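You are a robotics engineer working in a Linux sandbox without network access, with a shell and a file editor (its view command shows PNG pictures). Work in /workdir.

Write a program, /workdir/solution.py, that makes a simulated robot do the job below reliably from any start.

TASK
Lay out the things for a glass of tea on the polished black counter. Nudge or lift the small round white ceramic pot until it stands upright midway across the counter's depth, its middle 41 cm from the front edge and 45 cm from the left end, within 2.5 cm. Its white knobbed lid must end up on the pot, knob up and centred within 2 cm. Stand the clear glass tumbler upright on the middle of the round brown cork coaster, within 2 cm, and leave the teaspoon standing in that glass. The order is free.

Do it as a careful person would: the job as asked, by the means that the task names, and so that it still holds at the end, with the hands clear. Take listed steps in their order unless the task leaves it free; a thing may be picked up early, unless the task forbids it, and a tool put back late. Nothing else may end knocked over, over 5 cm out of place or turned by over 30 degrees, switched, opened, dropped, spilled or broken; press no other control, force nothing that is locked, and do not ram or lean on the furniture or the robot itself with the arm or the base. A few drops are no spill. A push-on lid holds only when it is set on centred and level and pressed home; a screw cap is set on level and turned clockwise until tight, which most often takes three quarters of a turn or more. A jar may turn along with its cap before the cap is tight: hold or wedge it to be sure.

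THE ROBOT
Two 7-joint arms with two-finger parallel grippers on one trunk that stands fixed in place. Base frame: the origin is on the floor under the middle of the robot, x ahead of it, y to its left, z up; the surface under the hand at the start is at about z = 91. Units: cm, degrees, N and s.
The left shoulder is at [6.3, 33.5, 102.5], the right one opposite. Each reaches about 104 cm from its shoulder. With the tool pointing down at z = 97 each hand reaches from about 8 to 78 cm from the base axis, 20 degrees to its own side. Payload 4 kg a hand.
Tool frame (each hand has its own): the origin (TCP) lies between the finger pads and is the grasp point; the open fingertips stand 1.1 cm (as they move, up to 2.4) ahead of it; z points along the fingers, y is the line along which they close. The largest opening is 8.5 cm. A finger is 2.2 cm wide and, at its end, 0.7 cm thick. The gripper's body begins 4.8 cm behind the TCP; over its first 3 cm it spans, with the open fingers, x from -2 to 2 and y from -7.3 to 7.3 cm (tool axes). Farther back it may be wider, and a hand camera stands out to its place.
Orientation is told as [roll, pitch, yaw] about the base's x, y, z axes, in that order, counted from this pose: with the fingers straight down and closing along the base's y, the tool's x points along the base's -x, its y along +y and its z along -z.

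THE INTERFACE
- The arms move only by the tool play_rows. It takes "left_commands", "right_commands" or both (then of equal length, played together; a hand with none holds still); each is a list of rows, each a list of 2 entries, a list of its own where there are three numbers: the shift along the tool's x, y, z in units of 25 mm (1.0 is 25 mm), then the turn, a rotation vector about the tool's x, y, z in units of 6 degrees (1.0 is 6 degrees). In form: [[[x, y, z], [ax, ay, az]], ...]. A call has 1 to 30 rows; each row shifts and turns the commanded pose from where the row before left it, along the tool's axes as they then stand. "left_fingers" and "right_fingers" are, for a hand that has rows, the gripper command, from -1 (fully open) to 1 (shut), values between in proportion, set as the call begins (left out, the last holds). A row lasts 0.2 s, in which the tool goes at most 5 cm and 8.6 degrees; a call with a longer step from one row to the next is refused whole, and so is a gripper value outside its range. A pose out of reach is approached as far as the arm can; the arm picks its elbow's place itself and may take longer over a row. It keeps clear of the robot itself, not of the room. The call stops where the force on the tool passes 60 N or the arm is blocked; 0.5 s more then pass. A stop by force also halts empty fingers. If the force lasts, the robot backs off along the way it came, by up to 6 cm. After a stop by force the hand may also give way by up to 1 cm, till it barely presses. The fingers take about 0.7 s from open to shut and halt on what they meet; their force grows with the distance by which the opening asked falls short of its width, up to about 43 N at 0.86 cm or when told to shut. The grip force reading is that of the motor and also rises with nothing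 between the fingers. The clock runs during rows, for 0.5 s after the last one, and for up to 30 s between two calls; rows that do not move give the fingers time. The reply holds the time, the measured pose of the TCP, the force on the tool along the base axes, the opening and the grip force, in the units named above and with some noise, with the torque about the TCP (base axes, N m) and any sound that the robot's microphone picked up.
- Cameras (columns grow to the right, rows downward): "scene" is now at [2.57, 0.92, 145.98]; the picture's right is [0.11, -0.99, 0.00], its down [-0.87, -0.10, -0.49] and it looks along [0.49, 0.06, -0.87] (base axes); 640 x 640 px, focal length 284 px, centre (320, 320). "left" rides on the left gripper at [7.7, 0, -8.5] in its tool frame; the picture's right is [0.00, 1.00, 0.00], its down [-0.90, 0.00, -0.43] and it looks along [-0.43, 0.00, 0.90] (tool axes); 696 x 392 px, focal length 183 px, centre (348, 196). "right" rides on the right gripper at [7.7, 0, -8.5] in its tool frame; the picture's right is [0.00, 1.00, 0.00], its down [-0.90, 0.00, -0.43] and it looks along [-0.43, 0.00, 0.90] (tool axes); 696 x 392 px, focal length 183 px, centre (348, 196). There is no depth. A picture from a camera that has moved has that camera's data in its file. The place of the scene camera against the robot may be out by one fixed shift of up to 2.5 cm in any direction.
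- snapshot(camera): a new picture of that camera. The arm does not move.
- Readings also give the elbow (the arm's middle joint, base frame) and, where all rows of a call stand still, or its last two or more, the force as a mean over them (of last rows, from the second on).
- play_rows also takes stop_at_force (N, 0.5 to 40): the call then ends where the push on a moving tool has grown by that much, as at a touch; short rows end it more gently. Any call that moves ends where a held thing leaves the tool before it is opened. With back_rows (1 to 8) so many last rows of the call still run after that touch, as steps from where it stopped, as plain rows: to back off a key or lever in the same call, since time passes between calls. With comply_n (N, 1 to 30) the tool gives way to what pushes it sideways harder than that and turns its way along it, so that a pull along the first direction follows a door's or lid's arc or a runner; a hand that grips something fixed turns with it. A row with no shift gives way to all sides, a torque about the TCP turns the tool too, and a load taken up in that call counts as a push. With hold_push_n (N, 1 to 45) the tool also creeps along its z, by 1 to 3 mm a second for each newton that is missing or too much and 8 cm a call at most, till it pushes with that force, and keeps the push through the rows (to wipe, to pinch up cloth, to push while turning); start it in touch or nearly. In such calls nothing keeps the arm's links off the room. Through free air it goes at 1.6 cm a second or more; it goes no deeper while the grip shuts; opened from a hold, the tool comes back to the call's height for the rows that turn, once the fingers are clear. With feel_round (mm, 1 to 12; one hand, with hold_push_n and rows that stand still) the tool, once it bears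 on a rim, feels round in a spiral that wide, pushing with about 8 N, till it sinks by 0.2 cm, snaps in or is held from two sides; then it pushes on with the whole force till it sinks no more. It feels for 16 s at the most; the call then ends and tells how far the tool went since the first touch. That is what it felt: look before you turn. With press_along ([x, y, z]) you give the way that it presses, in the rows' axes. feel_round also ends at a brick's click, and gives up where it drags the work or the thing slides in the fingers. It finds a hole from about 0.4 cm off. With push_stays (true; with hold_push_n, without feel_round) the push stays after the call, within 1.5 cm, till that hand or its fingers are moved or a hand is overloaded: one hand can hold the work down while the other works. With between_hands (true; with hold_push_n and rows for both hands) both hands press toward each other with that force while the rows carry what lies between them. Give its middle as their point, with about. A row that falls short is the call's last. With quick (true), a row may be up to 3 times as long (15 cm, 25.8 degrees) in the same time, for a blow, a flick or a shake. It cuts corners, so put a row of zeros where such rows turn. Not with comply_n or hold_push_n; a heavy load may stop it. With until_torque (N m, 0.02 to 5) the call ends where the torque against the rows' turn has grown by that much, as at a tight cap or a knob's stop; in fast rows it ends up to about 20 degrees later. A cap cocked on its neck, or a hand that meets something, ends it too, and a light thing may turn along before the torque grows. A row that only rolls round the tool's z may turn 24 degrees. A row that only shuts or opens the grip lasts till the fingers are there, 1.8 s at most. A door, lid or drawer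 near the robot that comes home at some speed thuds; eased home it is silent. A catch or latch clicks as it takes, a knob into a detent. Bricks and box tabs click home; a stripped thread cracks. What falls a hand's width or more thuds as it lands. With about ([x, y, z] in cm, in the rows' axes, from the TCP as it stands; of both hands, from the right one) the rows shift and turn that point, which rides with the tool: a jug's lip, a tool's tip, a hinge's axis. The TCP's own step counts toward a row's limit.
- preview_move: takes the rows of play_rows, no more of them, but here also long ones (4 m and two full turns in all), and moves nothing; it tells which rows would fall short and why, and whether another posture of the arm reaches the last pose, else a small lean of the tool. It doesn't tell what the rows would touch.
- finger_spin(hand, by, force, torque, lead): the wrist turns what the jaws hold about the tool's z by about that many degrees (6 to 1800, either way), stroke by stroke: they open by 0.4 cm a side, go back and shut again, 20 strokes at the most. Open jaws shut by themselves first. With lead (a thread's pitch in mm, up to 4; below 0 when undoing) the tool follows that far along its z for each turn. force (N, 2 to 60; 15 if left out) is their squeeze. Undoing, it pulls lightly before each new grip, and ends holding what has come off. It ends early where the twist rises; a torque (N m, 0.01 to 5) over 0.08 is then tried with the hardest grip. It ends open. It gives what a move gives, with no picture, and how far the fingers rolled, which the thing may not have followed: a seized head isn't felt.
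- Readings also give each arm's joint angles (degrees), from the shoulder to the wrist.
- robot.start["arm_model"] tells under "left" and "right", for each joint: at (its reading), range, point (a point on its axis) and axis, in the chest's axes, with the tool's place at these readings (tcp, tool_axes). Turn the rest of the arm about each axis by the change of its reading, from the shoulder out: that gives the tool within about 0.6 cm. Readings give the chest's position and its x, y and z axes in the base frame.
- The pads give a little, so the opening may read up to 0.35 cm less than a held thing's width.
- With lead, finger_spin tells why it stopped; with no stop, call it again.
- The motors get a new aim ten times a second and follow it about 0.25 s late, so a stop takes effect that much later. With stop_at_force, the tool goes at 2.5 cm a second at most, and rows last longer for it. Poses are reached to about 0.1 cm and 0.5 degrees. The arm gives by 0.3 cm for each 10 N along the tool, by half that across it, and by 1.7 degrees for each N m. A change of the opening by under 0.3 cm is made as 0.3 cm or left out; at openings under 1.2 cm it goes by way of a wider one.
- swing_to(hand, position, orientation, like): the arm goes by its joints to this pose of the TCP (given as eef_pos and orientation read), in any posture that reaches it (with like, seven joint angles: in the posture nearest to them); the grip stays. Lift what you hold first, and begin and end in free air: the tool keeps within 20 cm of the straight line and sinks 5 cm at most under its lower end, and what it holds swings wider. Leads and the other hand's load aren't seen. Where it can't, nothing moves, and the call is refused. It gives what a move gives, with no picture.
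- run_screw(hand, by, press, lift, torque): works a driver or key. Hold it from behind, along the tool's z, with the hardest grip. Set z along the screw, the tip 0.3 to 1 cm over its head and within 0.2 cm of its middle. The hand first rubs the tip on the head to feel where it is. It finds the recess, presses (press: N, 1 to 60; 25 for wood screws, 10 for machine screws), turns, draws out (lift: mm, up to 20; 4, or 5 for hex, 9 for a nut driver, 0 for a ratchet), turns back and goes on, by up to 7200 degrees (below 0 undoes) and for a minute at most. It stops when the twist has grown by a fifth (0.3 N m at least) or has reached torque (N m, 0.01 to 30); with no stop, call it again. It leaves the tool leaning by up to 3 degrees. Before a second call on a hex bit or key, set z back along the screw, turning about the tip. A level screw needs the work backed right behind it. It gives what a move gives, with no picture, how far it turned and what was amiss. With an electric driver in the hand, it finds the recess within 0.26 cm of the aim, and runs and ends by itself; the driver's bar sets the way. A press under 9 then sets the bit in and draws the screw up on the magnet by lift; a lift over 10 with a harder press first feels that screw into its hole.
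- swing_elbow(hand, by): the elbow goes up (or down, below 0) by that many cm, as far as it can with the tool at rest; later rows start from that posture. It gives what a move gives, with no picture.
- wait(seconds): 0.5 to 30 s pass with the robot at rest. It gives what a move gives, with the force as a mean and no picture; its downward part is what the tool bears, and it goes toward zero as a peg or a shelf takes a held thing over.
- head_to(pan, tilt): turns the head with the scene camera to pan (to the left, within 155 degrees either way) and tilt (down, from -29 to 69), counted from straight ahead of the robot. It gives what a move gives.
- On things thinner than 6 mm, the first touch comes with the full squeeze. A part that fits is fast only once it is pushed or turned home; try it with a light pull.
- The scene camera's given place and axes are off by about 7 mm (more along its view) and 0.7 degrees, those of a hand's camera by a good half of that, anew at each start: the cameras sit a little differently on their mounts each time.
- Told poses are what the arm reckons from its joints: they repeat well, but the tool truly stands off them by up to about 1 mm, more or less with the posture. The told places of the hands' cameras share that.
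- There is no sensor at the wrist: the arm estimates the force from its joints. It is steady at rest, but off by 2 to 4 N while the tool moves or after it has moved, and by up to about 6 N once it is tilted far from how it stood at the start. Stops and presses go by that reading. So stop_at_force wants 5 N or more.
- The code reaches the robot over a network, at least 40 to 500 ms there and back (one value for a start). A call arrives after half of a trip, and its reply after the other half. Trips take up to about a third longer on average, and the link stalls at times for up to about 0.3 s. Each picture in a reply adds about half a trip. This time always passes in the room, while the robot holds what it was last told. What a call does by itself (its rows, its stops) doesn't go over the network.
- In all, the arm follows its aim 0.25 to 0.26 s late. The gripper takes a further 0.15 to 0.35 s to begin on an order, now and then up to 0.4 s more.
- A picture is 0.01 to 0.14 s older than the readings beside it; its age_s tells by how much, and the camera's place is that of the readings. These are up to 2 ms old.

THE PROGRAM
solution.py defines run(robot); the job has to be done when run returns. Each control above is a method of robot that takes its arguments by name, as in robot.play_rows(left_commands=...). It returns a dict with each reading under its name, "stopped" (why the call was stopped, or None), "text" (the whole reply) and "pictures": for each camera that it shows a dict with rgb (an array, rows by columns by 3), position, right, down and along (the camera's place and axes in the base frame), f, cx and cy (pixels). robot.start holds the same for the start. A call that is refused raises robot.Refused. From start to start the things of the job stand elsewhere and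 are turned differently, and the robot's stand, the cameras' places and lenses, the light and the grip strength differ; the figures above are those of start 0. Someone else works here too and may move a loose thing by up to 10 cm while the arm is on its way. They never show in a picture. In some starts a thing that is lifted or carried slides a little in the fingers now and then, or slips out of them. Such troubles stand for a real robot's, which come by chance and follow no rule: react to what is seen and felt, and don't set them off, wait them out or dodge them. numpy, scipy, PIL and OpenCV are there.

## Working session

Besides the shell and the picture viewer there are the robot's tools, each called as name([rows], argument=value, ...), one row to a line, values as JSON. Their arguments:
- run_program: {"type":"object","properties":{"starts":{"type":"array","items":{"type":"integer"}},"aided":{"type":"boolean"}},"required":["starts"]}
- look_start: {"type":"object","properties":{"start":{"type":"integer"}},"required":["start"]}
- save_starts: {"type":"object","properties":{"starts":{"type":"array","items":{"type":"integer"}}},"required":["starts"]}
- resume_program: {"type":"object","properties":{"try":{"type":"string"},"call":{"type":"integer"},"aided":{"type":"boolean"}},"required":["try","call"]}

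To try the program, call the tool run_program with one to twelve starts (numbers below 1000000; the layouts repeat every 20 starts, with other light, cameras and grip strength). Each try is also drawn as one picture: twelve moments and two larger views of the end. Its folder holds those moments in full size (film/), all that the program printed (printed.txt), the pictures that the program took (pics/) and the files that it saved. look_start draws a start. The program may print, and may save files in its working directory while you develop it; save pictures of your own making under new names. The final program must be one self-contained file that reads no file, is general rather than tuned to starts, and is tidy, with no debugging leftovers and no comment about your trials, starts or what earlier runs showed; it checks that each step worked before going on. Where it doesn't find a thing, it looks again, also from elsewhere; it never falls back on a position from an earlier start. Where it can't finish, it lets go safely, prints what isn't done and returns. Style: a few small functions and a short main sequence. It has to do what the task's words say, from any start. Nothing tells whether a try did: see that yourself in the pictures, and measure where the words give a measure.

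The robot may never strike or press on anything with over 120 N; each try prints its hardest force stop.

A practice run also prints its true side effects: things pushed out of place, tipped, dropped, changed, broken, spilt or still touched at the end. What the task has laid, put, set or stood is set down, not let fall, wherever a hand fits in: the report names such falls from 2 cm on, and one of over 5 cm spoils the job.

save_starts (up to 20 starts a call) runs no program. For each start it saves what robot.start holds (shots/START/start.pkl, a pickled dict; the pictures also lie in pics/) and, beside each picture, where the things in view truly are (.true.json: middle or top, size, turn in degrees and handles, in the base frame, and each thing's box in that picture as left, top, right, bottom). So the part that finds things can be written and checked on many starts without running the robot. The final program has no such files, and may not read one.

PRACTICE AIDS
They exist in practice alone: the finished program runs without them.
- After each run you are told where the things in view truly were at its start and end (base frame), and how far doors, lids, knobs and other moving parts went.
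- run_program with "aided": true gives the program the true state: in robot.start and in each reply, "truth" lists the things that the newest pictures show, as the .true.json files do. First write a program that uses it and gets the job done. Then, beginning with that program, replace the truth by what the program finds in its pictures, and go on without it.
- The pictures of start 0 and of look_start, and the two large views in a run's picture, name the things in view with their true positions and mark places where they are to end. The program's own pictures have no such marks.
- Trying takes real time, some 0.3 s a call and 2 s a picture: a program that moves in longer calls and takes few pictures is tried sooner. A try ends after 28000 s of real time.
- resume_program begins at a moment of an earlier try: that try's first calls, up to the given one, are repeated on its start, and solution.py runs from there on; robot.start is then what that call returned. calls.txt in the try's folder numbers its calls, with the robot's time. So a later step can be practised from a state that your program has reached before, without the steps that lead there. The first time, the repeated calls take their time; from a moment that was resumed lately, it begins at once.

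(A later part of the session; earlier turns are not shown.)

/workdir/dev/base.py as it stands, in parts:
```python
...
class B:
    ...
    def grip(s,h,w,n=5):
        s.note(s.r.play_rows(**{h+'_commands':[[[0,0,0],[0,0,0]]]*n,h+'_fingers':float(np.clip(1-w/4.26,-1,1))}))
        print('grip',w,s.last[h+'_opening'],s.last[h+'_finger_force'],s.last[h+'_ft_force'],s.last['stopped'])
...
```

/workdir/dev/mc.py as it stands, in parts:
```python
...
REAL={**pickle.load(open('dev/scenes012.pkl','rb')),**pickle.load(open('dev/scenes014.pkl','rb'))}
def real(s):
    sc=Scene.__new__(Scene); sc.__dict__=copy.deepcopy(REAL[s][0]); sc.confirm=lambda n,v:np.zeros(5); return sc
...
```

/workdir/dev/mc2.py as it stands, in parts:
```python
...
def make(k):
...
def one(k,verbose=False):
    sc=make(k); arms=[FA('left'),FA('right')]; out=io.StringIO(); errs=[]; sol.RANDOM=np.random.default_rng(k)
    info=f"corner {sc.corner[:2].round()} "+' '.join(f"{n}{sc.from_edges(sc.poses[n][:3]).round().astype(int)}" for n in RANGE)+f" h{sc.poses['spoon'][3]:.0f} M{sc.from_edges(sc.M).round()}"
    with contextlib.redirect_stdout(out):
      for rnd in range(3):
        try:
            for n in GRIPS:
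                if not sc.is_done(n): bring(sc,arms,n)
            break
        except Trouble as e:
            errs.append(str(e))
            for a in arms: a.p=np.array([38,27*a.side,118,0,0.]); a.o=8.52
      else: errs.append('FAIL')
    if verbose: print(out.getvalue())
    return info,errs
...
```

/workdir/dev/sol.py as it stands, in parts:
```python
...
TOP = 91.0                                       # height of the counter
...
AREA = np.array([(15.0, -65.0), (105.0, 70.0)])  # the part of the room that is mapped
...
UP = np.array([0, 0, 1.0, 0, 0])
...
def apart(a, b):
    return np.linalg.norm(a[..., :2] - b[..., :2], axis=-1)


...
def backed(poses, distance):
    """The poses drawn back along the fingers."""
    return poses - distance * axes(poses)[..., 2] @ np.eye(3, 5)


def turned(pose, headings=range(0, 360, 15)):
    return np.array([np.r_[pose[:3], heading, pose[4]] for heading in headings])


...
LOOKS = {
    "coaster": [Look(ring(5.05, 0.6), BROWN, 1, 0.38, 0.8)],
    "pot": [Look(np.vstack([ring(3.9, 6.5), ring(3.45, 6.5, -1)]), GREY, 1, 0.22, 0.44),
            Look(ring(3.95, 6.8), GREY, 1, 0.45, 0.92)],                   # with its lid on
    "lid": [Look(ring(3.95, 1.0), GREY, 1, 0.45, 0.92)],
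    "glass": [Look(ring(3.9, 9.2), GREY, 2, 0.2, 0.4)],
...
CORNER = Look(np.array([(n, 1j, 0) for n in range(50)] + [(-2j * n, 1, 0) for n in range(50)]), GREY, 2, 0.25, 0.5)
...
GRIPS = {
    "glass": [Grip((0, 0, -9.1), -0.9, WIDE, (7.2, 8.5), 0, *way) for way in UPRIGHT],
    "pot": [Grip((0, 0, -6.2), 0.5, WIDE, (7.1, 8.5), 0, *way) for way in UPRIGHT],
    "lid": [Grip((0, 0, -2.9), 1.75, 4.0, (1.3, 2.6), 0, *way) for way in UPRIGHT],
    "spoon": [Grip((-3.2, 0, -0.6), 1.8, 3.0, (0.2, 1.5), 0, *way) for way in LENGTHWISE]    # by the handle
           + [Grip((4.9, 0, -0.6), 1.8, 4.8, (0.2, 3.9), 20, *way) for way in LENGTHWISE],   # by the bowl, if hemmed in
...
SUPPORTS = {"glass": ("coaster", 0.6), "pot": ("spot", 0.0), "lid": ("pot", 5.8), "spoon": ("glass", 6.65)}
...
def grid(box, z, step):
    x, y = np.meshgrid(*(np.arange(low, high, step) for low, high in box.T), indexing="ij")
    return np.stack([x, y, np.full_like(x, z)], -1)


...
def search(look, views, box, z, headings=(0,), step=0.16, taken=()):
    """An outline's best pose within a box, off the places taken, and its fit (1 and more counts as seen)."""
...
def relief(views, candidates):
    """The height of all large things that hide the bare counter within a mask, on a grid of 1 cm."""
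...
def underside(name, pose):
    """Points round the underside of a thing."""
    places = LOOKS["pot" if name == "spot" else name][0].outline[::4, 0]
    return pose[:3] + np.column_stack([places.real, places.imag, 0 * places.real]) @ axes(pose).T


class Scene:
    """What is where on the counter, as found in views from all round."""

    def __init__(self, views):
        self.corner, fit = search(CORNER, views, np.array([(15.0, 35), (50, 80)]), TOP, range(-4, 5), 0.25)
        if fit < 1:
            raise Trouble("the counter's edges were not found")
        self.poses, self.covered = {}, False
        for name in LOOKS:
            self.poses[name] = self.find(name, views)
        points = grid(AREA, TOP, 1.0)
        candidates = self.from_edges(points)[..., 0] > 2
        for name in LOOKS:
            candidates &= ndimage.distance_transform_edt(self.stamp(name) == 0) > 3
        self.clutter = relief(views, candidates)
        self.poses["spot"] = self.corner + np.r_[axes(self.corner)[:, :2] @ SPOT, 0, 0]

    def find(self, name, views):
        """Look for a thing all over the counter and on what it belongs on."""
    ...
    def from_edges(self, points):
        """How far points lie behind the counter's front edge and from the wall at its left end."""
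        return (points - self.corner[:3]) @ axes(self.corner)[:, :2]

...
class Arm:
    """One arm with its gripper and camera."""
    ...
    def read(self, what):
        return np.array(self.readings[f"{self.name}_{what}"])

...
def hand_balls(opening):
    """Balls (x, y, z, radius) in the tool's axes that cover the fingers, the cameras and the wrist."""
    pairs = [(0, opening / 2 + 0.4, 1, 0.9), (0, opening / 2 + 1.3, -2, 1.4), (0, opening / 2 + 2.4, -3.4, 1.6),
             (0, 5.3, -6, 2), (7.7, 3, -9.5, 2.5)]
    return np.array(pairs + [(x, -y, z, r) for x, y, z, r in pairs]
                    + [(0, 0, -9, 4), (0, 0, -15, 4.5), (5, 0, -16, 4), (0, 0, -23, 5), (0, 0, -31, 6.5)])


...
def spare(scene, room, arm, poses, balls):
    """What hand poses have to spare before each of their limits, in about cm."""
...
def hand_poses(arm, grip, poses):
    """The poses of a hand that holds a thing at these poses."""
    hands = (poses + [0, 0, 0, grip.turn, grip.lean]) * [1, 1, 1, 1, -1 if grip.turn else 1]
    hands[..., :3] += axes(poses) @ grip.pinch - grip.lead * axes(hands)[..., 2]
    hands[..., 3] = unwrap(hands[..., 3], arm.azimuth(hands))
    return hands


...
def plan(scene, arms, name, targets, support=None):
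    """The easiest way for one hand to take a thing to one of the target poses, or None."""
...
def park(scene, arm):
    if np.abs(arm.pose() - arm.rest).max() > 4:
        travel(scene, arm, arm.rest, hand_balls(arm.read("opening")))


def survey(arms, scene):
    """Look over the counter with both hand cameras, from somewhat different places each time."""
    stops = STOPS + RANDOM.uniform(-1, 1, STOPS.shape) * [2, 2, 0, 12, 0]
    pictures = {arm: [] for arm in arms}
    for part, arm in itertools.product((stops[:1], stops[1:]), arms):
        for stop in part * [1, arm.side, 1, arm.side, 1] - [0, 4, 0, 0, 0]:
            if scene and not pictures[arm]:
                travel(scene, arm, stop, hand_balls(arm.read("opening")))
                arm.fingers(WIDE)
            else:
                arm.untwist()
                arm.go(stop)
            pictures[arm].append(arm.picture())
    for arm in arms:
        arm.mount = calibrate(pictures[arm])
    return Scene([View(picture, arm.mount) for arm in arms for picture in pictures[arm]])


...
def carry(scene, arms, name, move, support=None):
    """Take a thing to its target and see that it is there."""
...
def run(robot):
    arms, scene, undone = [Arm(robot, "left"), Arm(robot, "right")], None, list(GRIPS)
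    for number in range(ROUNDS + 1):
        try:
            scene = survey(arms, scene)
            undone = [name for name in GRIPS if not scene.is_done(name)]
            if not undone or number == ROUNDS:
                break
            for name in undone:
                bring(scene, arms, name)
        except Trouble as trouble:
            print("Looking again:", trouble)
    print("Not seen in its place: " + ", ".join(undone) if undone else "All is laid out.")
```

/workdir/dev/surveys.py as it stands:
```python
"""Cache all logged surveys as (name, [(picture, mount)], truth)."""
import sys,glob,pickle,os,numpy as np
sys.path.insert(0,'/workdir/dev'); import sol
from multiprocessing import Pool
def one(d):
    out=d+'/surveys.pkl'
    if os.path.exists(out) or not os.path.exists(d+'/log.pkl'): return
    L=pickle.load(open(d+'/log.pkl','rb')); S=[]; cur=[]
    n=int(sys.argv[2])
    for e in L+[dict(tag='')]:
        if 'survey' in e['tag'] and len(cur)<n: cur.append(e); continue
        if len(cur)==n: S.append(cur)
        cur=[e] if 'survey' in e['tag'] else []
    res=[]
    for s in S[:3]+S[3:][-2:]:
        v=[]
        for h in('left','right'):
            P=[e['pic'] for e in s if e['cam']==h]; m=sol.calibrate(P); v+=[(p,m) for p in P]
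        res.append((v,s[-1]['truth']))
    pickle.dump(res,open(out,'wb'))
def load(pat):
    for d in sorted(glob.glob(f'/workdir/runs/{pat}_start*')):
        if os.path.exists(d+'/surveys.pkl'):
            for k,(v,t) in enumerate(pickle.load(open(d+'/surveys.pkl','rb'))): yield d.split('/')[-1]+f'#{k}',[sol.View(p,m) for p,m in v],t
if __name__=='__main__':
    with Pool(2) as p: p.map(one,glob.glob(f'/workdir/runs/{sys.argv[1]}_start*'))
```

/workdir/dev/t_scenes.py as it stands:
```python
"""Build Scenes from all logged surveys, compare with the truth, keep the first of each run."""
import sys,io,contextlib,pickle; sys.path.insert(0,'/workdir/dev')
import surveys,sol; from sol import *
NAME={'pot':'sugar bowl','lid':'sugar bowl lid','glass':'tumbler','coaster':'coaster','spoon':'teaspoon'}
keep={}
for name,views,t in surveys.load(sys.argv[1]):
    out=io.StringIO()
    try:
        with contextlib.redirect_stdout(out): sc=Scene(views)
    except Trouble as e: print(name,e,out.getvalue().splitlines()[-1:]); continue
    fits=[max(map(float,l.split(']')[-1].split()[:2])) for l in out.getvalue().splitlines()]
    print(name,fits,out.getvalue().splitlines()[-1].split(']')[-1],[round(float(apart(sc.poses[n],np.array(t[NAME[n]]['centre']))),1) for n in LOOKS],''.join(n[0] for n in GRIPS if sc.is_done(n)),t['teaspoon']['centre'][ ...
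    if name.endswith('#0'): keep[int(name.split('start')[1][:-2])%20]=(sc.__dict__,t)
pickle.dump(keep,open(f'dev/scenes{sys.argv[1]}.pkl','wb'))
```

```bash
cd /workdir && cat > dev/t_why.py <<'E'
import sys; sys.path.insert(0,'/workdir/dev')
from mc2 import *
np.set_printoptions(linewidth=200,suppress=True)
print('span+ span- bend+ bend- twist lean elbow wall other room ground')
for k in map(int,sys.argv[1:]):
    sc=make(k); arms=[FA('left'),FA('right')]
    for n in('glass','pot','lid'): sc.poses[n]=sc.poses[SUPPORTS[n][0]]+SUPPORTS[n][1]*UP
    room=sc.room('spoon'); R=[]
    for a in arms:
        for g in GRIPS['spoon']:
            h=hand_poses(a,g,sc.poses['spoon'][None]); m=spare(sc,room,a,np.array([h+UP,backed(h,7)]),hand_balls(g.opening)).min((0,1))
            R.append((m.min(),a.name,g[4:],m.round(1)))
    print(k,sc.poses['spoon'].round())
    for r in sorted(R,key=lambda r:-r[0])[:4]: print('  ',*r[1:])
E
python3 dev/t_why.py 2 26 100 176; grep -n "def spare" -A14 dev/sol.py | tail -11
```

```text
span+ span- bend+ bend- twist lean elbow wall other room ground
2 [45. 43. 91.  1.  0.]
   left (20, 0, -15) [11.6 30.4  5.2 16.5 17.6 14.2  5.1  4.2 89.7 -0.6  3. ]
   left (20, 0, 0) [19.7 23.3 10.6 11.4 17.4 18.   5.7  4.3 89.6 -0.7  3. ]
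   left (20, 0, 15) [28.7 15.5 16.   6.  16.5 14.2  6.2  4.3 89.6 -1.1  3. ]
   left (20, 180, 15) [28.7 15.5 16.   6.  -1.6 14.2  7.1  4.3 89.6 -1.2  3. ]
26 [ 58.  39.  91. 251.   0.]
   left (0, 180, -15) [16.  28.  11.2 11.1  9.  14.2  9.5  4.3 80.1 -0.3  3. ]
   left (0, 0, -15) [16.  28.  11.2 11.1  5.9 14.2  3.9 10.2 80.1 -0.5  3. ]
   left (20, 180, 15) [11.5 31.4  6.9 15.1 11.5 14.2  5.   3.4 86.8 -0.6  3. ]
   left (0, 0, 0) [11.8 31.6  8.6 13.5  3.9 18.  -0.7  5.5 85.6  1.5  3. ]
100 [ 50.  34.  91. 239.   0.]
   left (20, 180, -15) [25.9 17.3 12.6  9.3  7.9 14.2 18.4 22.2 68.2 -0.1  3. ]
   left (20, 0, -15) [25.9 17.3 12.6  9.3  6.9 14.2 13.2 27.  68.2 -0.1  3. ]
   left (0, 180, 25) [10.6 31.3  4.4 17.4 13.8 11.8  7.1  2.3 88.5 -1.5  3. ]
   left (0, 0, 25) [10.6 31.3  4.4 17.4  1.1 11.8 -0.6  2.3 84.5 -1.5  3. ]
176 [ 55.  54.  91. 198.   0.]
   left (20, 180, 0) [16.6 26.6  9.9 12.1 18.1 18.  11.7  4.2 99.6 -1.7  3. ]
   left (20, 180, -15) [25.9 18.6 15.8  6.4 17.7 14.2 13.7  5.1 97.  -2.   3. ]
   left (0, 180, 0) [  9.5  34.    7.9  14.3  18.2  18.    9.6   1.7 102.   -2.5   3. ]
   left (0, 180, -15) [19.2 25.8 14.6  7.9 17.9 14.2 11.5  2.7 99.5 -2.5  3. ]
488-    front, wall = np.moveaxis(scene.from_edges(points), -1, 0)
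489-    ground = np.minimum(room(points * [1, 1, 0] + [0, 0, TOP + 3]) + 0.5, (front + 3) / 2)
490-    return np.stack([
491-        73 - span, span - 27, (113 - bend) / 4, (bend - 15) / 4, (150 - abs(twist)) / 8, (72 - abs(poses[..., 4])) / 4,
492-        scene.from_edges(elbow)[..., 1] - 11 + 0.055 * np.minimum(twist, 0),        # twisting swings the elbow out
493-        (wall - radii).min(-1),
494-        (arm.side * points[..., 1] - radii).min(-1) + (54 if arm.side > 0 else 25),  # the other hand at rest
495-        (room(points) - radii).min(-1),
496-        np.where(radii == 0, ground, 3).min(-1)], -1)                                # bare counter under the load
497-
498-
```

```bash
cd /workdir && python3 - <<'E'
import sys; sys.path.insert(0,'dev')
from mc import *
ims=[]
for s in range(20):
    sc=real(s); H=sc.clutter; im=cv2.applyColorMap(np.uint8(H*8),cv2.COLORMAP_JET); im[H==0]=0
    im=cv2.resize(im,None,fx=4,fy=4,interpolation=0); P=lambda p:(int((p[1]-AREA[0,1])*4+2),int((p[0]-AREA[0,0])*4+2))
    M=REAL[s][1]['mortar']; cv2.circle(im,P(M['centre']),int(M['size'][0]*2),(255,255,255),1)
    c=sc.corner; cv2.line(im,P(c),P(c+[60,0,0,0,0]),(255,255,255),1); cv2.line(im,P(c),P(c-[0,100,0,0,0]),(255,255,255),1)
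    for q in underside('spoon',sc.poses['spoon']): cv2.circle(im,P(q),1,(0,255,0),-1)
    im=np.ascontiguousarray(im[:300,280:][::-1,::-1]); cv2.putText(im,str(s),(220,290),0,.6,(255,255,255),1); ims.append(im)
cv2.imwrite('pics/maps.png',np.vstack([np.hstack(ims[i:i+5]) for i in range(0,20,5)])); print(M)
E
```

```text
{'name': 'mortar', 'centre': [55.9, 36.0, 95.5], 'size': [13.0, 12.7, 9.0], 'yaw': -90.0, 'tilt': 0, 'foot_top_z': [91.0, 100.0]}
```

View /workdir/pics/maps.png

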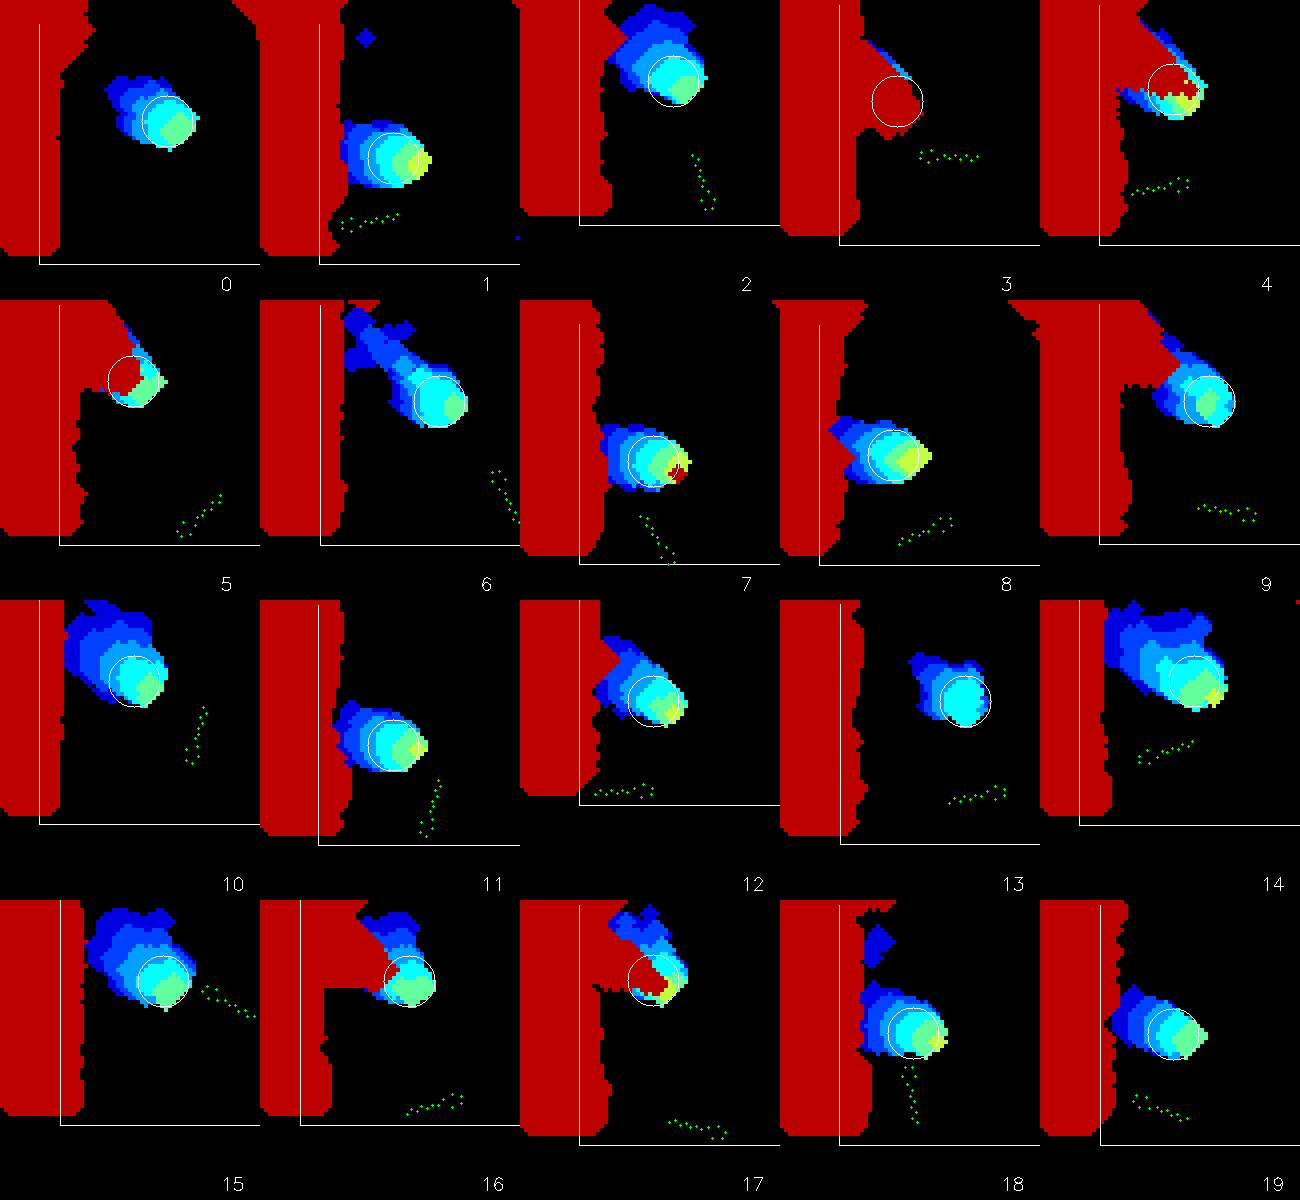

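```bash
cd /workdir && python3 - <<'E'
s=open('dev/sol.py').read()
def rep(a,b,n=1):
    global s
    assert s.count(a)==n,(a,s.count(a))
    s=s.replace(a,b)
rep('''    """What is where on the counter, as found in views from all round."""

    def __init__(self, views):
        self.corner, fit = search(CORNER, views, np.array([(15.0, 35), (50, 80)]), TOP, range(-4, 5), 0.25)
        if fit < 1:
''','''    """What is where on the counter, as found in views from all round.

    Each step of leniency lets fainter outlines count as seen and takes 1 cm of padding off the clutter.
    """

    def __init__(self, views, leniency):
        self.least_fit = 1 - 0.1 * leniency
        self.corner, fit = search(CORNER, views, np.array([(15.0, 35), (50, 80)]), TOP, range(-4, 5), 0.25)
        if fit < self.least_fit:
''')
rep('        if fit < 1:\n','        if fit < self.least_fit:\n',2)
rep('self.clutter = relief(views, candidates)','self.clutter = ndimage.minimum_filter(relief(views, candidates), 2 * leniency + 1)')
rep('def survey(arms, scene):','def survey(arms, scene, leniency):')
rep('for picture in pictures[arm]])','for picture in pictures[arm]], leniency)')
rep('scene = survey(arms, scene)','scene = survey(arms, scene, leniency=number // 7)')
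open('dev/sol.py','w').write(s)
s=open('dev/mc2.py').read()
s=s.replace("            errs.append(str(e))\n","            errs.append(str(e)); sc.clutter=ndimage.minimum_filter(sc.clutter,3)\n")
open('dev/mc2.py','w').write(s)
E
sed -i 's/Scene(views)/Scene(views,0)/' dev/t_scenes.py; for k in 2 26 100 176; do python3 dev/mc2.py $k $((k+1)) | tail -1 | sed 's/  */ /g'; done; export OMP_NUM_THREADS=1; (timeout 540 python3 dev/mc2.py 260 380 > /tmp/a.txt 2>&1; echo rc $? >> /tmp/a.txt) & (timeout 540 python3 dev/mc2.py 380 500 > /tmp/b.txt 2>&1; echo rc $? >> /tmp/b.txt); wait; cat /tmp/a.txt /tmp/b.txt | sed 's/  */ /g'
```

```text
2 corner [33. 55.] pot[18 65] lid[16 35] glass[ 7 91] coaster[23 97] spoon[12 12] h1 M[36. 23.] no hand can take the spoon ['no hand can take the spoon']
26 corner [28. 54.] pot[26 42] lid[ 6 45] glass[18 69] coaster[14 88] spoon[30 15] h251 M[36. 30.] no hand can take the spoon ['no hand can take the spoon']
100 corner [23. 60.] pot[13 43] lid[14 24] glass[17 59] coaster[31 62] spoon[27 26] h239 M[36. 32.] no hand can take the spoon ['no hand can take the spoon']
176 corner [33. 64.] pot[ 9 46] lid[ 5 22] glass[26 80] coaster[15 68] spoon[22 10] h198 M[36. 27.] no hand can take the spoon ['no hand can take the spoon']
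285 corner [28. 55.] pot[15 55] lid[ 8 24] glass[21 81] coaster[36 87] spoon[26 10] h1 M[41. 19.] no hand can take the spoon ['no hand can take the spoon']
295 corner [33. 54.] pot[15 53] lid[12 33] glass[26 72] coaster[27 88] spoon[28 16] h245 M[36. 26.] no hand can take the spoon ['no hand can take the spoon']
308 corner [23. 65.] pot[ 6 67] lid[19 36] glass[ 6 51] coaster[33 88] spoon[18 20] h273 M[27. 19.] no hand can take the spoon ['no hand can take the spoon']
354 corner [33. 60.] pot[22 66] lid[15 39] glass[30 74] coaster[ 29 100] spoon[18 12] h182 M[36. 29.] no hand can take the spoon ['no hand can take the spoon']
rc 0
397 corner [28. 55.] pot[26 58] lid[13 37] glass[ 8 68] coaster[11 95] spoon[17 11] h185 M[41. 19.] no hand can take the spoon ['no hand can take the spoon']
403 corner [28. 55.] pot[19 40] lid[11 26] glass[30 93] coaster[16 65] spoon[25 15] h117 M[36. 15.] no hand can take the spoon ['no hand can take the spoon']
447 corner [23. 55.] pot[ 8 60] lid[ 9 41] glass[ 8 92] coaster[35 89] spoon[14 18] h271 M[26. 19.] no hand can take the spoon ['no hand can take the spoon']
462 corner [33. 55.] pot[10 62] lid[15 38] glass[28 47] coaster[30 68] spoon[ 9 11] h200 M[36. 23.] no hand can take the spoon ['no hand can take the spoon']
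rc 0
```

```bash
cd /workdir && cat > dev/scatter.py <<'E'

# ---- scatter the things first ----
_real = _run
def _run(robot):
    rng = np.random.default_rng(int(abs(robot.start['left_eef_pos'][0] * 1000 + robot.start['right_eef_pos'][1] * 77)))
    RANGE = {'glass': ((5, 32), (45, 100)), 'pot': ((6, 40), (34, 75)), 'lid': ((5, 34), (20, 62)), 'spoon': ((5, 32), (9, 30))}
    arms, scene, todo = [Arm(robot, "left"), Arm(robot, "right")], None, list(RANGE)
    for _ in range(4):
        try:
            scene = survey(arms, scene, 0)
            C = grid(AREA, TOP, 1.0)[scene.clutter > 0]
            for n in list(todo):
                todo.remove(n); a, b = RANGE[n]; best = None
                for k in range(400):
                    p = np.r_[scene.corner[:2] + [rng.uniform(*a), -rng.uniform(*b)], TOP, rng.uniform(0, 360), 0]; u = underside(n, p)
                    if min(apart(p, scene.poses[o]) for o in LOOKS if o != n) < 10.5 or scene.from_edges(u).min() < 1: continue
                    if min(apart(u[:, None], underside(o, scene.poses[o])).min() for o in LOOKS if o != n) < 2.5: continue
                    if apart(u[:, None], C).min() < 2: continue
                    move = plan(scene, arms, n, p[None] if n == 'spoon' else turned(p))
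                    if move and move.grip.cost == 0 and (best is None or move.cost > best.cost): best = move
                    if move and rng.random() < 0.3 and best: break
                if best:
                    carry(scene, arms, n, best); print("scattered", n, scene.from_edges(scene.poses[n][:3]).round(), round(scene.poses[n][3]), round(best.cost))
            for arm in arms: park(scene, arm)
            break
        except Trouble as e: print("scatter trouble", e)
    robot.start = dict(robot.last); print("real run")
    _real(robot)
E
cat dev/sol.py dev/wrap.py dev/scatter.py > solution.py; python3 -m py_compile solution.py
```

```text
(no output)
```

run_program(starts=[120,122,124,127,129,132,134,137], aided=true)

```text
start 120: the program ran to its end; ended at 503 s after 289 calls; force stops 0; side effects: none; picture: runs/029_start120/film.png
truly, at the start (base frame, cm): sugar bowl middle [40.5, -11.3, 94.2], turned 10.0 degrees; granite counter top [62.0, -35.0, 91.0], turned -90.0 degrees; sugar bowl lid middle [36.2, 23.8, 92.8], turned -19.0 degrees; tumbler middle [31.6, -33.2, 95.6], turned 14.0 degrees; coaster middle [55.2, -36.4, 91.3], turned -159.0 degrees; teaspoon middle [31.5, 0.7, 91.8], turned -5.0 degrees; glass top [31.6, -33.2, 92.2], turned 14.0 degrees; mortar middle [59.0, 27.7, 95.5], turned -90.0 degrees; grinder dial middle [70.2, -11.9, 98.2], turned to 0.0 degrees (shut 0.0, open 144.0); grinder jar middle [76.9, -6.1, 110.9], turned 115.0 degrees; grinder jar lid middle [77.9, -8.3, 117.2], turned 115.0 degrees; pestle middle [61.0, 39.2, 92.9], turned -2.0 degrees; top drawer middle [47.2, 29.0, 77.9], slid to 0.0 (shut 0.0, open 47.5); mixer grinder middle [77.9, -8.3, 98.8], turned -65.0 degrees
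truly, at the end (base frame, cm): sugar bowl middle [64.4, 14.3, 94.2], turned 40.0 degrees; granite counter top [62.0, -35.0, 91.0], turned -90.0 degrees; sugar bowl lid middle [64.3, 14.3, 98.6], turned 28.0 degrees; tumbler middle [55.0, -36.5, 96.2], turned 11.0 degrees; coaster middle [55.2, -36.4, 91.3], turned -159.0 degrees; teaspoon middle [56.0, -37.7, 98.7], turned 134.0 degrees; glass top [55.0, -36.5, 92.8], turned 11.0 degrees; mortar middle [59.0, 27.7, 95.5], turned -90.0 degrees; pestle middle [61.0, 39.2, 92.9], turned -2.0 degrees; top drawer middle [47.2, 29.0, 77.9], slid to 0.0 (shut 0.0, open 47.5); kettle switch middle [74.3, -29.8, 94.8], turned to 0.0 degrees (shut 0.0, open 14.0); grinder dial middle [70.2, -11.9, 98.2], turned to 0.0 degrees (shut 0.0, open 144.0)
truly, parts that move: grinder dial turns from 0 (shut) to 144 (open) degrees: 0 at the start, 0 to 0 on the way, 0 at the end; top drawer slides from 0 (shut) to 475 (open) mm: 0 at the start, 0 to 0 on the way, 0 at the end; kettle switch turns from 0 (shut) to 14 (open) degrees: 0 at the start, 0 to 0 on the way, 0 at the end; kettle lid turns from 0 (shut) to 82 (open) degrees: -0 at the start, -0 to -0 on the way, -0 at the end; timer dial turns from 0 (shut) to 355 (open) degrees: 0 at the start, 0 to 0 on the way, 0 at the end; second drawer slides from 0 (shut) to 475 (open) mm: 0 at the start, 0 to 0 on the way, 0 at the end
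scatter trouble stopped in row 4 (right hand): the held thing left the tool; the commanded pose is now the measured one
scattered pot [38. 57.] 315 1
scattered lid [16. 38.] 330 1
scattered spoon [22. 12.] 282 7
real run
Looking again: stopped in row 4 (left hand): the held thing left the tool; the commanded pose is now the measured one
All is laid out.

start 122: the program ran to its end; ended at 597 s after 337 calls; force stops 0; side effects: none; picture: runs/029_start122/film.png
truly, at the start (base frame, cm): sugar bowl middle [61.1, -6.7, 94.2], turned -163.0 degrees; granite counter top [72.0, -40.0, 91.0], turned -90.0 degrees; sugar bowl lid middle [40.2, 7.1, 92.8], turned -14.0 degrees; tumbler middle [38.8, -32.6, 95.6], turned -2.0 degrees; coaster middle [66.6, -22.8, 91.3], turned -125.0 degrees; teaspoon middle [43.9, 24.0, 91.8], turned -165.0 degrees; glass top [38.8, -32.6, 92.2], turned -2.0 degrees; grinder dial middle [80.2, -16.9, 98.2], turned to 0.0 degrees (shut 0.0, open 144.0)
truly, at the end (base frame, cm): sugar bowl middle [74.3, 9.5, 94.2], turned -149.0 degrees; granite counter top [72.0, -40.0, 91.0], turned -90.0 degrees; sugar bowl lid middle [74.3, 9.5, 98.6], turned -61.0 degrees; tumbler middle [66.4, -22.9, 96.2], turned -1.0 degrees; coaster middle [66.6, -22.8, 91.3], turned -125.0 degrees; teaspoon middle [67.9, -22.2, 98.7], turned -146.0 degrees; glass top [66.4, -22.9, 92.8], turned -1.0 degrees; mortar middle [69.0, 31.2, 95.5], turned -90.0 degrees; pestle middle [71.0, 42.7, 92.9], turned -2.0 degrees; top drawer middle [57.2, 24.0, 77.9], slid to 0.0 (shut 0.0, open 47.5)
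truly, parts that move: grinder dial turns from 0 (shut) to 144 (open) degrees: 0 at the start, 0 to 0 on the way, 0 at the end; top drawer slides from 0 (shut) to 475 (open) mm: 0 at the start, 0 to 0 on the way, 0 at the end; kettle switch turns from 0 (shut) to 14 (open) degrees: 0 at the start, 0 to 0 on the way, 0 at the end; kettle lid turns from 0 (shut) to 82 (open) degrees: -0 at the start, -0 to -0 on the way, -0 at the end; timer dial turns from 0 (shut) to 355 (open) degrees: 0 at the start, 0 to 0 on the way, 0 at the end; second drawer slides from 0 (shut) to 475 (open) mm: 0 at the start, 0 to 0 on the way, 0 at the end; left counter cupboard door turns from 0 (shut) to 108 (open) degrees: 0 at the start, 0 to 0 on the way, 0 at the end
scatter trouble the glass is not seen where it should be
scattered pot [17. 41.] 330 1
scattered lid [22. 23.] 15 3
scattered spoon [ 9. 26.] 133 6
real run
Looking again: stopped in row 21 (left hand): the held thing left the tool; the commanded pose is now the measured one
Looking again: the spoon is not seen where it should be
Looking again: stopped in row 7 (right hand): the held thing left the tool; the commanded pose is now the measured one
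All is laid out.

start 124: the program ran to its end; ended at 426 s after 216 calls; force stops 0; side effects: none; picture: runs/029_start124/film.png
truly, at the start (base frame, cm): sugar bowl middle [57.1, 5.9, 94.2], turned 173.0 degrees; granite counter top [67.0, -40.0, 91.0], turned -90.0 degrees; sugar bowl lid middle [33.1, -0.4, 92.8], turned 174.0 degrees; tumbler middle [38.4, -19.7, 95.6], turned 83.0 degrees; coaster middle [51.2, -14.8, 91.3], turned 45.0 degrees; teaspoon middle [42.5, 39.4, 91.8], turned -79.0 degrees; glass top [38.4, -19.7, 92.2], turned 83.0 degrees; top drawer middle [52.2, 24.0, 77.9], slid to 0.0 (shut 0.0, open 47.5); grinder dial middle [75.2, -16.9, 98.2], turned to 0.0 degrees (shut 0.0, open 144.0); mortar middle [67.0, 36.0, 95.5], turned -90.0 degrees
truly, at the end (base frame, cm): sugar bowl middle [69.2, 9.5, 94.2], turned 173.0 degrees; granite counter top [67.0, -40.0, 91.0], turned -90.0 degrees; sugar bowl lid middle [69.1, 9.5, 98.6], turned -156.0 degrees; tumbler middle [51.1, -14.7, 96.2], turned 67.0 degrees; coaster middle [51.2, -14.8, 91.3], turned 45.0 degrees; teaspoon middle [51.7, -16.3, 98.7], turned 106.0 degrees; glass top [51.1, -14.7, 92.8], turned 67.0 degrees; mortar middle [67.0, 36.0, 95.5], turned -90.0 degrees; top drawer middle [52.2, 24.0, 77.9], slid to 0.0 (shut 0.0, open 47.5)
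truly, parts that move: top drawer slides from 0 (shut) to 475 (open) mm: 0 at the start, 0 to 0 on the way, 0 at the end; grinder dial turns from 0 (shut) to 144 (open) degrees: 0 at the start, 0 to 0 on the way, 0 at the end; kettle switch turns from 0 (shut) to 14 (open) degrees: 0 at the start, 0 to 0 on the way, 0 at the end; kettle lid turns from 0 (shut) to 82 (open) degrees: -0 at the start, -0 to -0 on the way, -0 at the end; timer dial turns from 0 (shut) to 355 (open) degrees: 0 at the start, 0 to 0 on the way, 0 at the end; second drawer slides from 0 (shut) to 475 (open) mm: 0 at the start, 0 to 0 on the way, 0 at the end; third drawer slides from 0 (shut) to 475 (open) mm: 0 at the start, 0 to 0 on the way, 0 at the end
scattered glass [16. 80.] 0 1
scattered pot [26. 57.] 330 0
scattered lid [ 9. 27.] 345 1
scattered spoon [19. 27.] 113 8
real run
All is laid out.

start 127: the program ran to its end; ended at 395 s after 232 calls; force stops 0; side effects: none; picture: runs/029_start127/film.png
truly, at the start (base frame, cm): sugar bowl middle [51.5, 14.2, 94.2], turned -17.0 degrees; granite counter top [62.0, -40.0, 91.0], turned -90.0 degrees; sugar bowl lid middle [28.1, 15.6, 92.8], turned -179.0 degrees; tumbler middle [35.5, -12.9, 95.6], turned -120.0 degrees; coaster middle [33.2, -28.5, 91.3], turned -35.0 degrees; teaspoon middle [29.7, 35.1, 91.8], turned -149.0 degrees; glass top [35.5, -12.9, 92.2], turned -120.0 degrees; mortar middle [49.2, 36.0, 95.5], turned -90.0 degrees; pestle middle [51.2, 47.5, 92.9], turned -2.0 degrees; grinder dial middle [70.2, -16.9, 98.2], turned to 0.0 degrees (shut 0.0, open 144.0); top drawer middle [47.2, 24.0, 77.9], slid to 0.0 (shut 0.0, open 47.5); grinder jar lid middle [77.9, -13.3, 117.2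], turned 115.0 degrees; grinder jar middle [76.9, -11.1, 110.9], turned 115.0 degrees
truly, at the end (base frame, cm): sugar bowl middle [64.3, 9.4, 94.2], turned -32.0 degrees; granite counter top [62.0, -40.0, 91.0], turned -90.0 degrees; sugar bowl lid middle [64.3, 9.5, 98.6], turned -150.0 degrees; tumbler middle [33.1, -28.6, 96.2], turned -121.0 degrees; coaster middle [33.2, -28.5, 91.3], turned -35.0 degrees; teaspoon middle [33.6, -27.0, 98.7], turned -100.0 degrees; glass top [33.1, -28.6, 92.8], turned -121.0 degrees; mortar middle [49.2, 36.0, 95.5], turned -90.0 degrees; pestle middle [51.2, 47.5, 92.9], turned -2.0 degrees; top drawer middle [47.2, 24.0, 77.9], slid to 0.0 (shut 0.0, open 47.5); grinder dial middle [70.2, -16.9, 98.2], turned to 0.0 degrees (shut 0.0, open 144.0); kettle switch middle [74.3, -34.8, 94.8], turned to 0.0 degrees (shut 0.0, open 14.0); grinder jar lid middle [77.9, -13.3, 117.2], turned 115.0 degrees
truly, parts that move: grinder dial turns from 0 (shut) to 144 (open) degrees: 0 at the start, 0 to 0 on the way, 0 at the end; top drawer slides from 0 (shut) to 475 (open) mm: 0 at the start, 0 to 0 on the way, 0 at the end; kettle switch turns from 0 (shut) to 14 (open) degrees: 0 at the start, 0 to 0 on the way, 0 at the end; kettle lid turns from 0 (shut) to 82 (open) degrees: -0 at the start, -0 to -0 on the way, -0 at the end; second drawer slides from 0 (shut) to 475 (open) mm: 0 at the start, 0 to 0 on the way, 0 at the end; timer dial turns from 0 (shut) to 355 (open) degrees: 0 at the start, 0 to 0 on the way, 0 at the end
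scattered glass [29. 72.] 30 1
scattered pot [35. 60.] 315 1
scattered lid [29. 50.] 330 0
scattered spoon [14. 29.] 333 27
real run
All is laid out.

start 129: the program ran to its end; ended at 411 s after 229 calls; force stops 0; side effects: none; picture: runs/029_start129/film.png
truly, at the start (base frame, cm): sugar bowl middle [53.3, 9.3, 94.2], turned -140.0 degrees; granite counter top [67.0, -40.0, 91.0], turned -90.0 degrees; sugar bowl lid middle [33.0, -4.5, 92.8], turned 94.0 degrees; tumbler middle [45.2, -5.8, 95.6], turned 167.0 degrees; coaster middle [46.7, -42.0, 91.3], turned 78.0 degrees; teaspoon middle [36.6, 22.8, 91.8], turned -99.0 degrees; mortar middle [64.0, 27.2, 95.5], turned -90.0 degrees; grinder dial middle [75.2, -16.9, 98.2], turned to 0.0 degrees (shut 0.0, open 144.0); grinder jar lid middle [82.9, -13.3, 117.2], turned 115.0 degrees; grinder jar middle [81.9, -11.1, 110.9], turned 115.0 degrees; top drawer middle [52.2, 24.0, 77.9], slid to 0.0 (shut 0.0, open 47.5)
truly, at the end (base frame, cm): sugar bowl middle [69.2, 9.6, 94.2], turned -124.0 degrees; granite counter top [67.0, -40.0, 91.0], turned -90.0 degrees; sugar bowl lid middle [69.2, 9.6, 98.6], turned 141.0 degrees; tumbler middle [46.5, -42.1, 96.2], turned 124.0 degrees; coaster middle [46.7, -42.0, 91.3], turned 78.0 degrees; teaspoon middle [47.7, -43.3, 98.7], turned 133.0 degrees; glass top [46.5, -42.1, 92.8], turned 124.0 degrees; mortar middle [64.0, 27.2, 95.5], turned -90.0 degrees; pestle middle [66.0, 38.7, 92.9], turned -2.0 degrees; top drawer middle [52.2, 24.0, 77.9], slid to 0.0 (shut 0.0, open 47.5)
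truly, parts that move: grinder dial turns from 0 (shut) to 144 (open) degrees: 0 at the start, 0 to 0 on the way, 0 at the end; top drawer slides from 0 (shut) to 475 (open) mm: 0 at the start, 0 to 0 on the way, 0 at the end; kettle switch turns from 0 (shut) to 14 (open) degrees: 0 at the start, 0 to 0 on the way, 0 at the end; kettle lid turns from 0 (shut) to 82 (open) degrees: -0 at the start, -0 to -0 on the way, -0 at the end; second drawer slides from 0 (shut) to 475 (open) mm: 0 at the start, 0 to 0 on the way, 0 at the end; timer dial turns from 0 (shut) to 355 (open) degrees: 0 at the start, 0 to 0 on the way, 0 at the end
scattered glass [11. 80.] 0 1
scattered pot [39. 62.] 315 2
scattered lid [24. 31.] 345 1
scattered spoon [22. 17.] 178 7
real run
All is laid out.

start 132: the program ran to its end; ended at 427 s after 239 calls; force stops 0; side effects: none; picture: runs/029_start132/film.png
truly, at the start (base frame, cm): sugar bowl middle [56.5, 1.1, 94.2], turned -90.0 degrees; granite counter top [77.0, -40.0, 91.0], turned -90.0 degrees; sugar bowl lid middle [59.2, 17.5, 92.8], turned 152.0 degrees; tumbler middle [53.2, -23.6, 95.6], turned 15.0 degrees; coaster middle [69.1, -13.4, 91.3], turned -44.0 degrees; teaspoon middle [41.6, 43.6, 91.8], turned -90.0 degrees; glass top [53.2, -23.6, 92.2], turned 15.0 degrees; mortar middle [64.0, 36.0, 95.5], turned -90.0 degrees
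truly, at the end (base frame, cm): sugar bowl middle [80.1, 9.3, 94.2], turned -71.0 degrees; granite counter top [77.0, -40.0, 91.0], turned -90.0 degrees; sugar bowl lid middle [80.1, 9.2, 98.6], turned 106.0 degrees; tumbler middle [69.0, -13.5, 96.2], turned 29.0 degrees; coaster middle [69.1, -13.4, 91.3], turned -44.0 degrees; teaspoon middle [70.2, -12.4, 98.7], turned -136.0 degrees; glass top [69.0, -13.5, 92.8], turned 29.0 degrees; mortar middle [64.0, 36.0, 95.5], turned -90.0 degrees; pestle middle [66.0, 47.5, 92.9], turned -2.0 degrees
truly, parts that move: top drawer slides from 0 (shut) to 475 (open) mm: 0 at the start, 0 to 0 on the way, 0 at the end; grinder dial turns from 0 (shut) to 144 (open) degrees: 0 at the start, 0 to 0 on the way, 0 at the end; kettle lid turns from 0 (shut) to 82 (open) degrees: -0 at the start, -0 to -0 on the way, -0 at the end; kettle switch turns from 0 (shut) to 14 (open) degrees: 0 at the start, 0 to 0 on the way, 0 at the end; second drawer slides from 0 (shut) to 475 (open) mm: 0 at the start, 0 to 0 on the way, 0 at the end; timer dial turns from 0 (shut) to 355 (open) degrees: 0 at the start, 0 to 0 on the way, 0 at the end
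scattered glass [19. 74.] 30 1
scatter trouble the pot is not seen where it should be
scattered lid [19. 42.] 330 1
scattered spoon [ 9. 15.] 146 9
real run
All is laid out.

start 134: the program ran to its end; ended at 1461 s after 724 calls; force stops 0; side effects: none; picture: runs/029_start134/film.png
truly, at the start (base frame, cm): sugar bowl middle [56.7, -11.6, 94.2], turned 28.0 degrees; granite counter top [72.0, -35.0, 91.0], turned -90.0 degrees; sugar bowl lid middle [37.6, 26.8, 92.8], turned 125.0 degrees; tumbler middle [36.9, -5.4, 95.6], turned -46.0 degrees; coaster middle [77.4, -33.1, 91.3], turned -11.0 degrees; teaspoon middle [51.8, 37.6, 91.8], turned 107.0 degrees; glass top [36.9, -5.4, 92.2], turned -46.0 degrees; mortar middle [69.0, 30.8, 95.5], turned -90.0 degrees; top drawer middle [57.2, 29.0, 77.9], slid to 0.0 (shut 0.0, open 47.5); pestle middle [71.0, 42.3, 92.9], turned -2.0 degrees
truly, at the end (base frame, cm): sugar bowl middle [77.7, 15.9, 94.2], turned 97.0 degrees; granite counter top [72.0, -35.0, 91.0], turned -90.0 degrees; sugar bowl lid middle [71.3, 13.9, 95.0], turned 156.0 degrees; tumbler middle [77.7, -33.0, 96.2], turned -87.0 degrees; coaster middle [77.4, -33.1, 91.3], turned -11.0 degrees; teaspoon middle [52.1, 37.2, 91.8], turned 107.0 degrees; glass top [77.7, -33.0, 92.8], turned -87.0 degrees; mortar middle [69.0, 30.8, 95.5], turned -90.0 degrees; top drawer middle [57.2, 29.0, 77.9], slid to 0.0 (shut 0.0, open 47.5); pestle middle [71.0, 42.3, 92.9], turned -2.0 degrees
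truly, parts that move: top drawer slides from 0 (shut) to 475 (open) mm: 0 at the start, 0 to 0 on the way, 0 at the end; grinder dial turns from 0 (shut) to 144 (open) degrees: 0 at the start, 0 to 0 on the way, 0 at the end; kettle switch turns from 0 (shut) to 14 (open) degrees: 0 at the start, 0 to 0 on the way, 0 at the end; kettle lid turns from 0 (shut) to 82 (open) degrees: -0 at the start, -0 to -0 on the way, -0 at the end; second drawer slides from 0 (shut) to 475 (open) mm: 0 at the start, 0 to 0 on the way, 0 at the end; third drawer slides from 0 (shut) to 475 (open) mm: 0 at the start, 0 to 0 on the way, 0 at the end; timer dial turns from 0 (shut) to 355 (open) degrees: 0 at the start, 0 to 0 on the way, 0 at the end
scattered glass [ 7. 65.] 300 0
scatter trouble stopped in row 4 (right hand): the held thing left the tool; the commanded pose is now the measured one
scatter trouble the lid is not seen where it should be
scatter trouble stopped in row 4 (left hand): the held thing left the tool; the commanded pose is now the measured one
real run
Looking again: stopped in row 8 (right hand): the held thing left the tool; the commanded pose is now the measured one
Looking again: stopped in row 6 (left hand): the held thing left the tool; the commanded pose is now the measured one
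Looking again: the pot is not seen where it should be
Looking again: the pot is not seen where it should be
Looking again: the pot is not seen where it should be
Looking again: the pot is not seen where it should be
Looking again: the pot is not seen where it should be
Looking again: the lid is not seen where it should be
Looking again: the lid was not found
Looking again: the lid was not found
Looking again: the lid was not found
Looking again: the lid was not found
Looking again: the lid was not found
Looking again: the lid was not found
Looking again: the lid was not found
Looking again: the lid was not found
Looking again: the lid was not found
Looking again: the lid was not found
Looking again: the lid was not found
Looking again: the lid was not found
Looking again: the lid was not found
Not seen in its place: pot, lid, spoon

start 137: the program ran to its end; ended at 614 s after 327 calls; force stops 0; side effects: none; picture: runs/029_start137/film.png
truly, at the start (base frame, cm): sugar bowl middle [57.4, 14.3, 94.2], turned 143.0 degrees; granite counter top [67.0, -40.0, 91.0], turned -90.0 degrees; sugar bowl lid middle [39.2, -2.7, 92.8], turned 74.0 degrees; tumbler middle [41.0, -33.1, 95.6], turned 97.0 degrees; coaster middle [61.3, -29.3, 91.3], turned -5.0 degrees; teaspoon middle [32.6, 25.1, 91.8], turned -103.0 degrees; glass top [41.0, -33.1, 92.2], turned 97.0 degrees
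truly, at the end (base frame, cm): sugar bowl middle [69.2, 9.4, 94.2], turned 172.0 degrees; granite counter top [67.0, -40.0, 91.0], turned -90.0 degrees; sugar bowl lid middle [69.3, 9.4, 98.6], turned 59.0 degrees; tumbler middle [61.1, -29.3, 96.2], turned 90.0 degrees; coaster middle [61.3, -29.3, 91.3], turned -5.0 degrees; teaspoon middle [62.6, -30.1, 98.7], turned 151.0 degrees; glass top [61.1, -29.3, 92.8], turned 90.0 degrees; mortar middle [69.3, 36.0, 95.5], turned -90.0 degrees; top drawer middle [52.2, 24.0, 77.9], slid to 0.0 (shut 0.0, open 47.5)
truly, parts that move: top drawer slides from 0 (shut) to 475 (open) mm: 0 at the start, 0 to 0 on the way, 0 at the end; grinder dial turns from 0 (shut) to 144 (open) degrees: 0 at the start, 0 to 0 on the way, 0 at the end; kettle switch turns from 0 (shut) to 14 (open) degrees: 0 at the start, 0 to 0 on the way, 0 at the end; kettle lid turns from 0 (shut) to 82 (open) degrees: -0 at the start, -0 to -0 on the way, -0 at the end; second drawer slides from 0 (shut) to 475 (open) mm: 0 at the start, 0 to 0 on the way, 0 at the end; timer dial turns from 0 (shut) to 355 (open) degrees: 0 at the start, 0 to 0 on the way, 0 at the end
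scatter trouble stopped in row 7 (right hand): the held thing left the tool; the commanded pose is now the measured one
scattered pot [24. 63.] 330 1
scattered lid [29. 30.] 330 1
scattered spoon [22. 13.] 299 8
real run
Looking again: stopped in row 13 (right hand): the held thing left the tool; the commanded pose is now the measured one
Looking again: stopped in row 4 (right hand): the held thing left the tool; the commanded pose is now the measured one
All is laid out.
```

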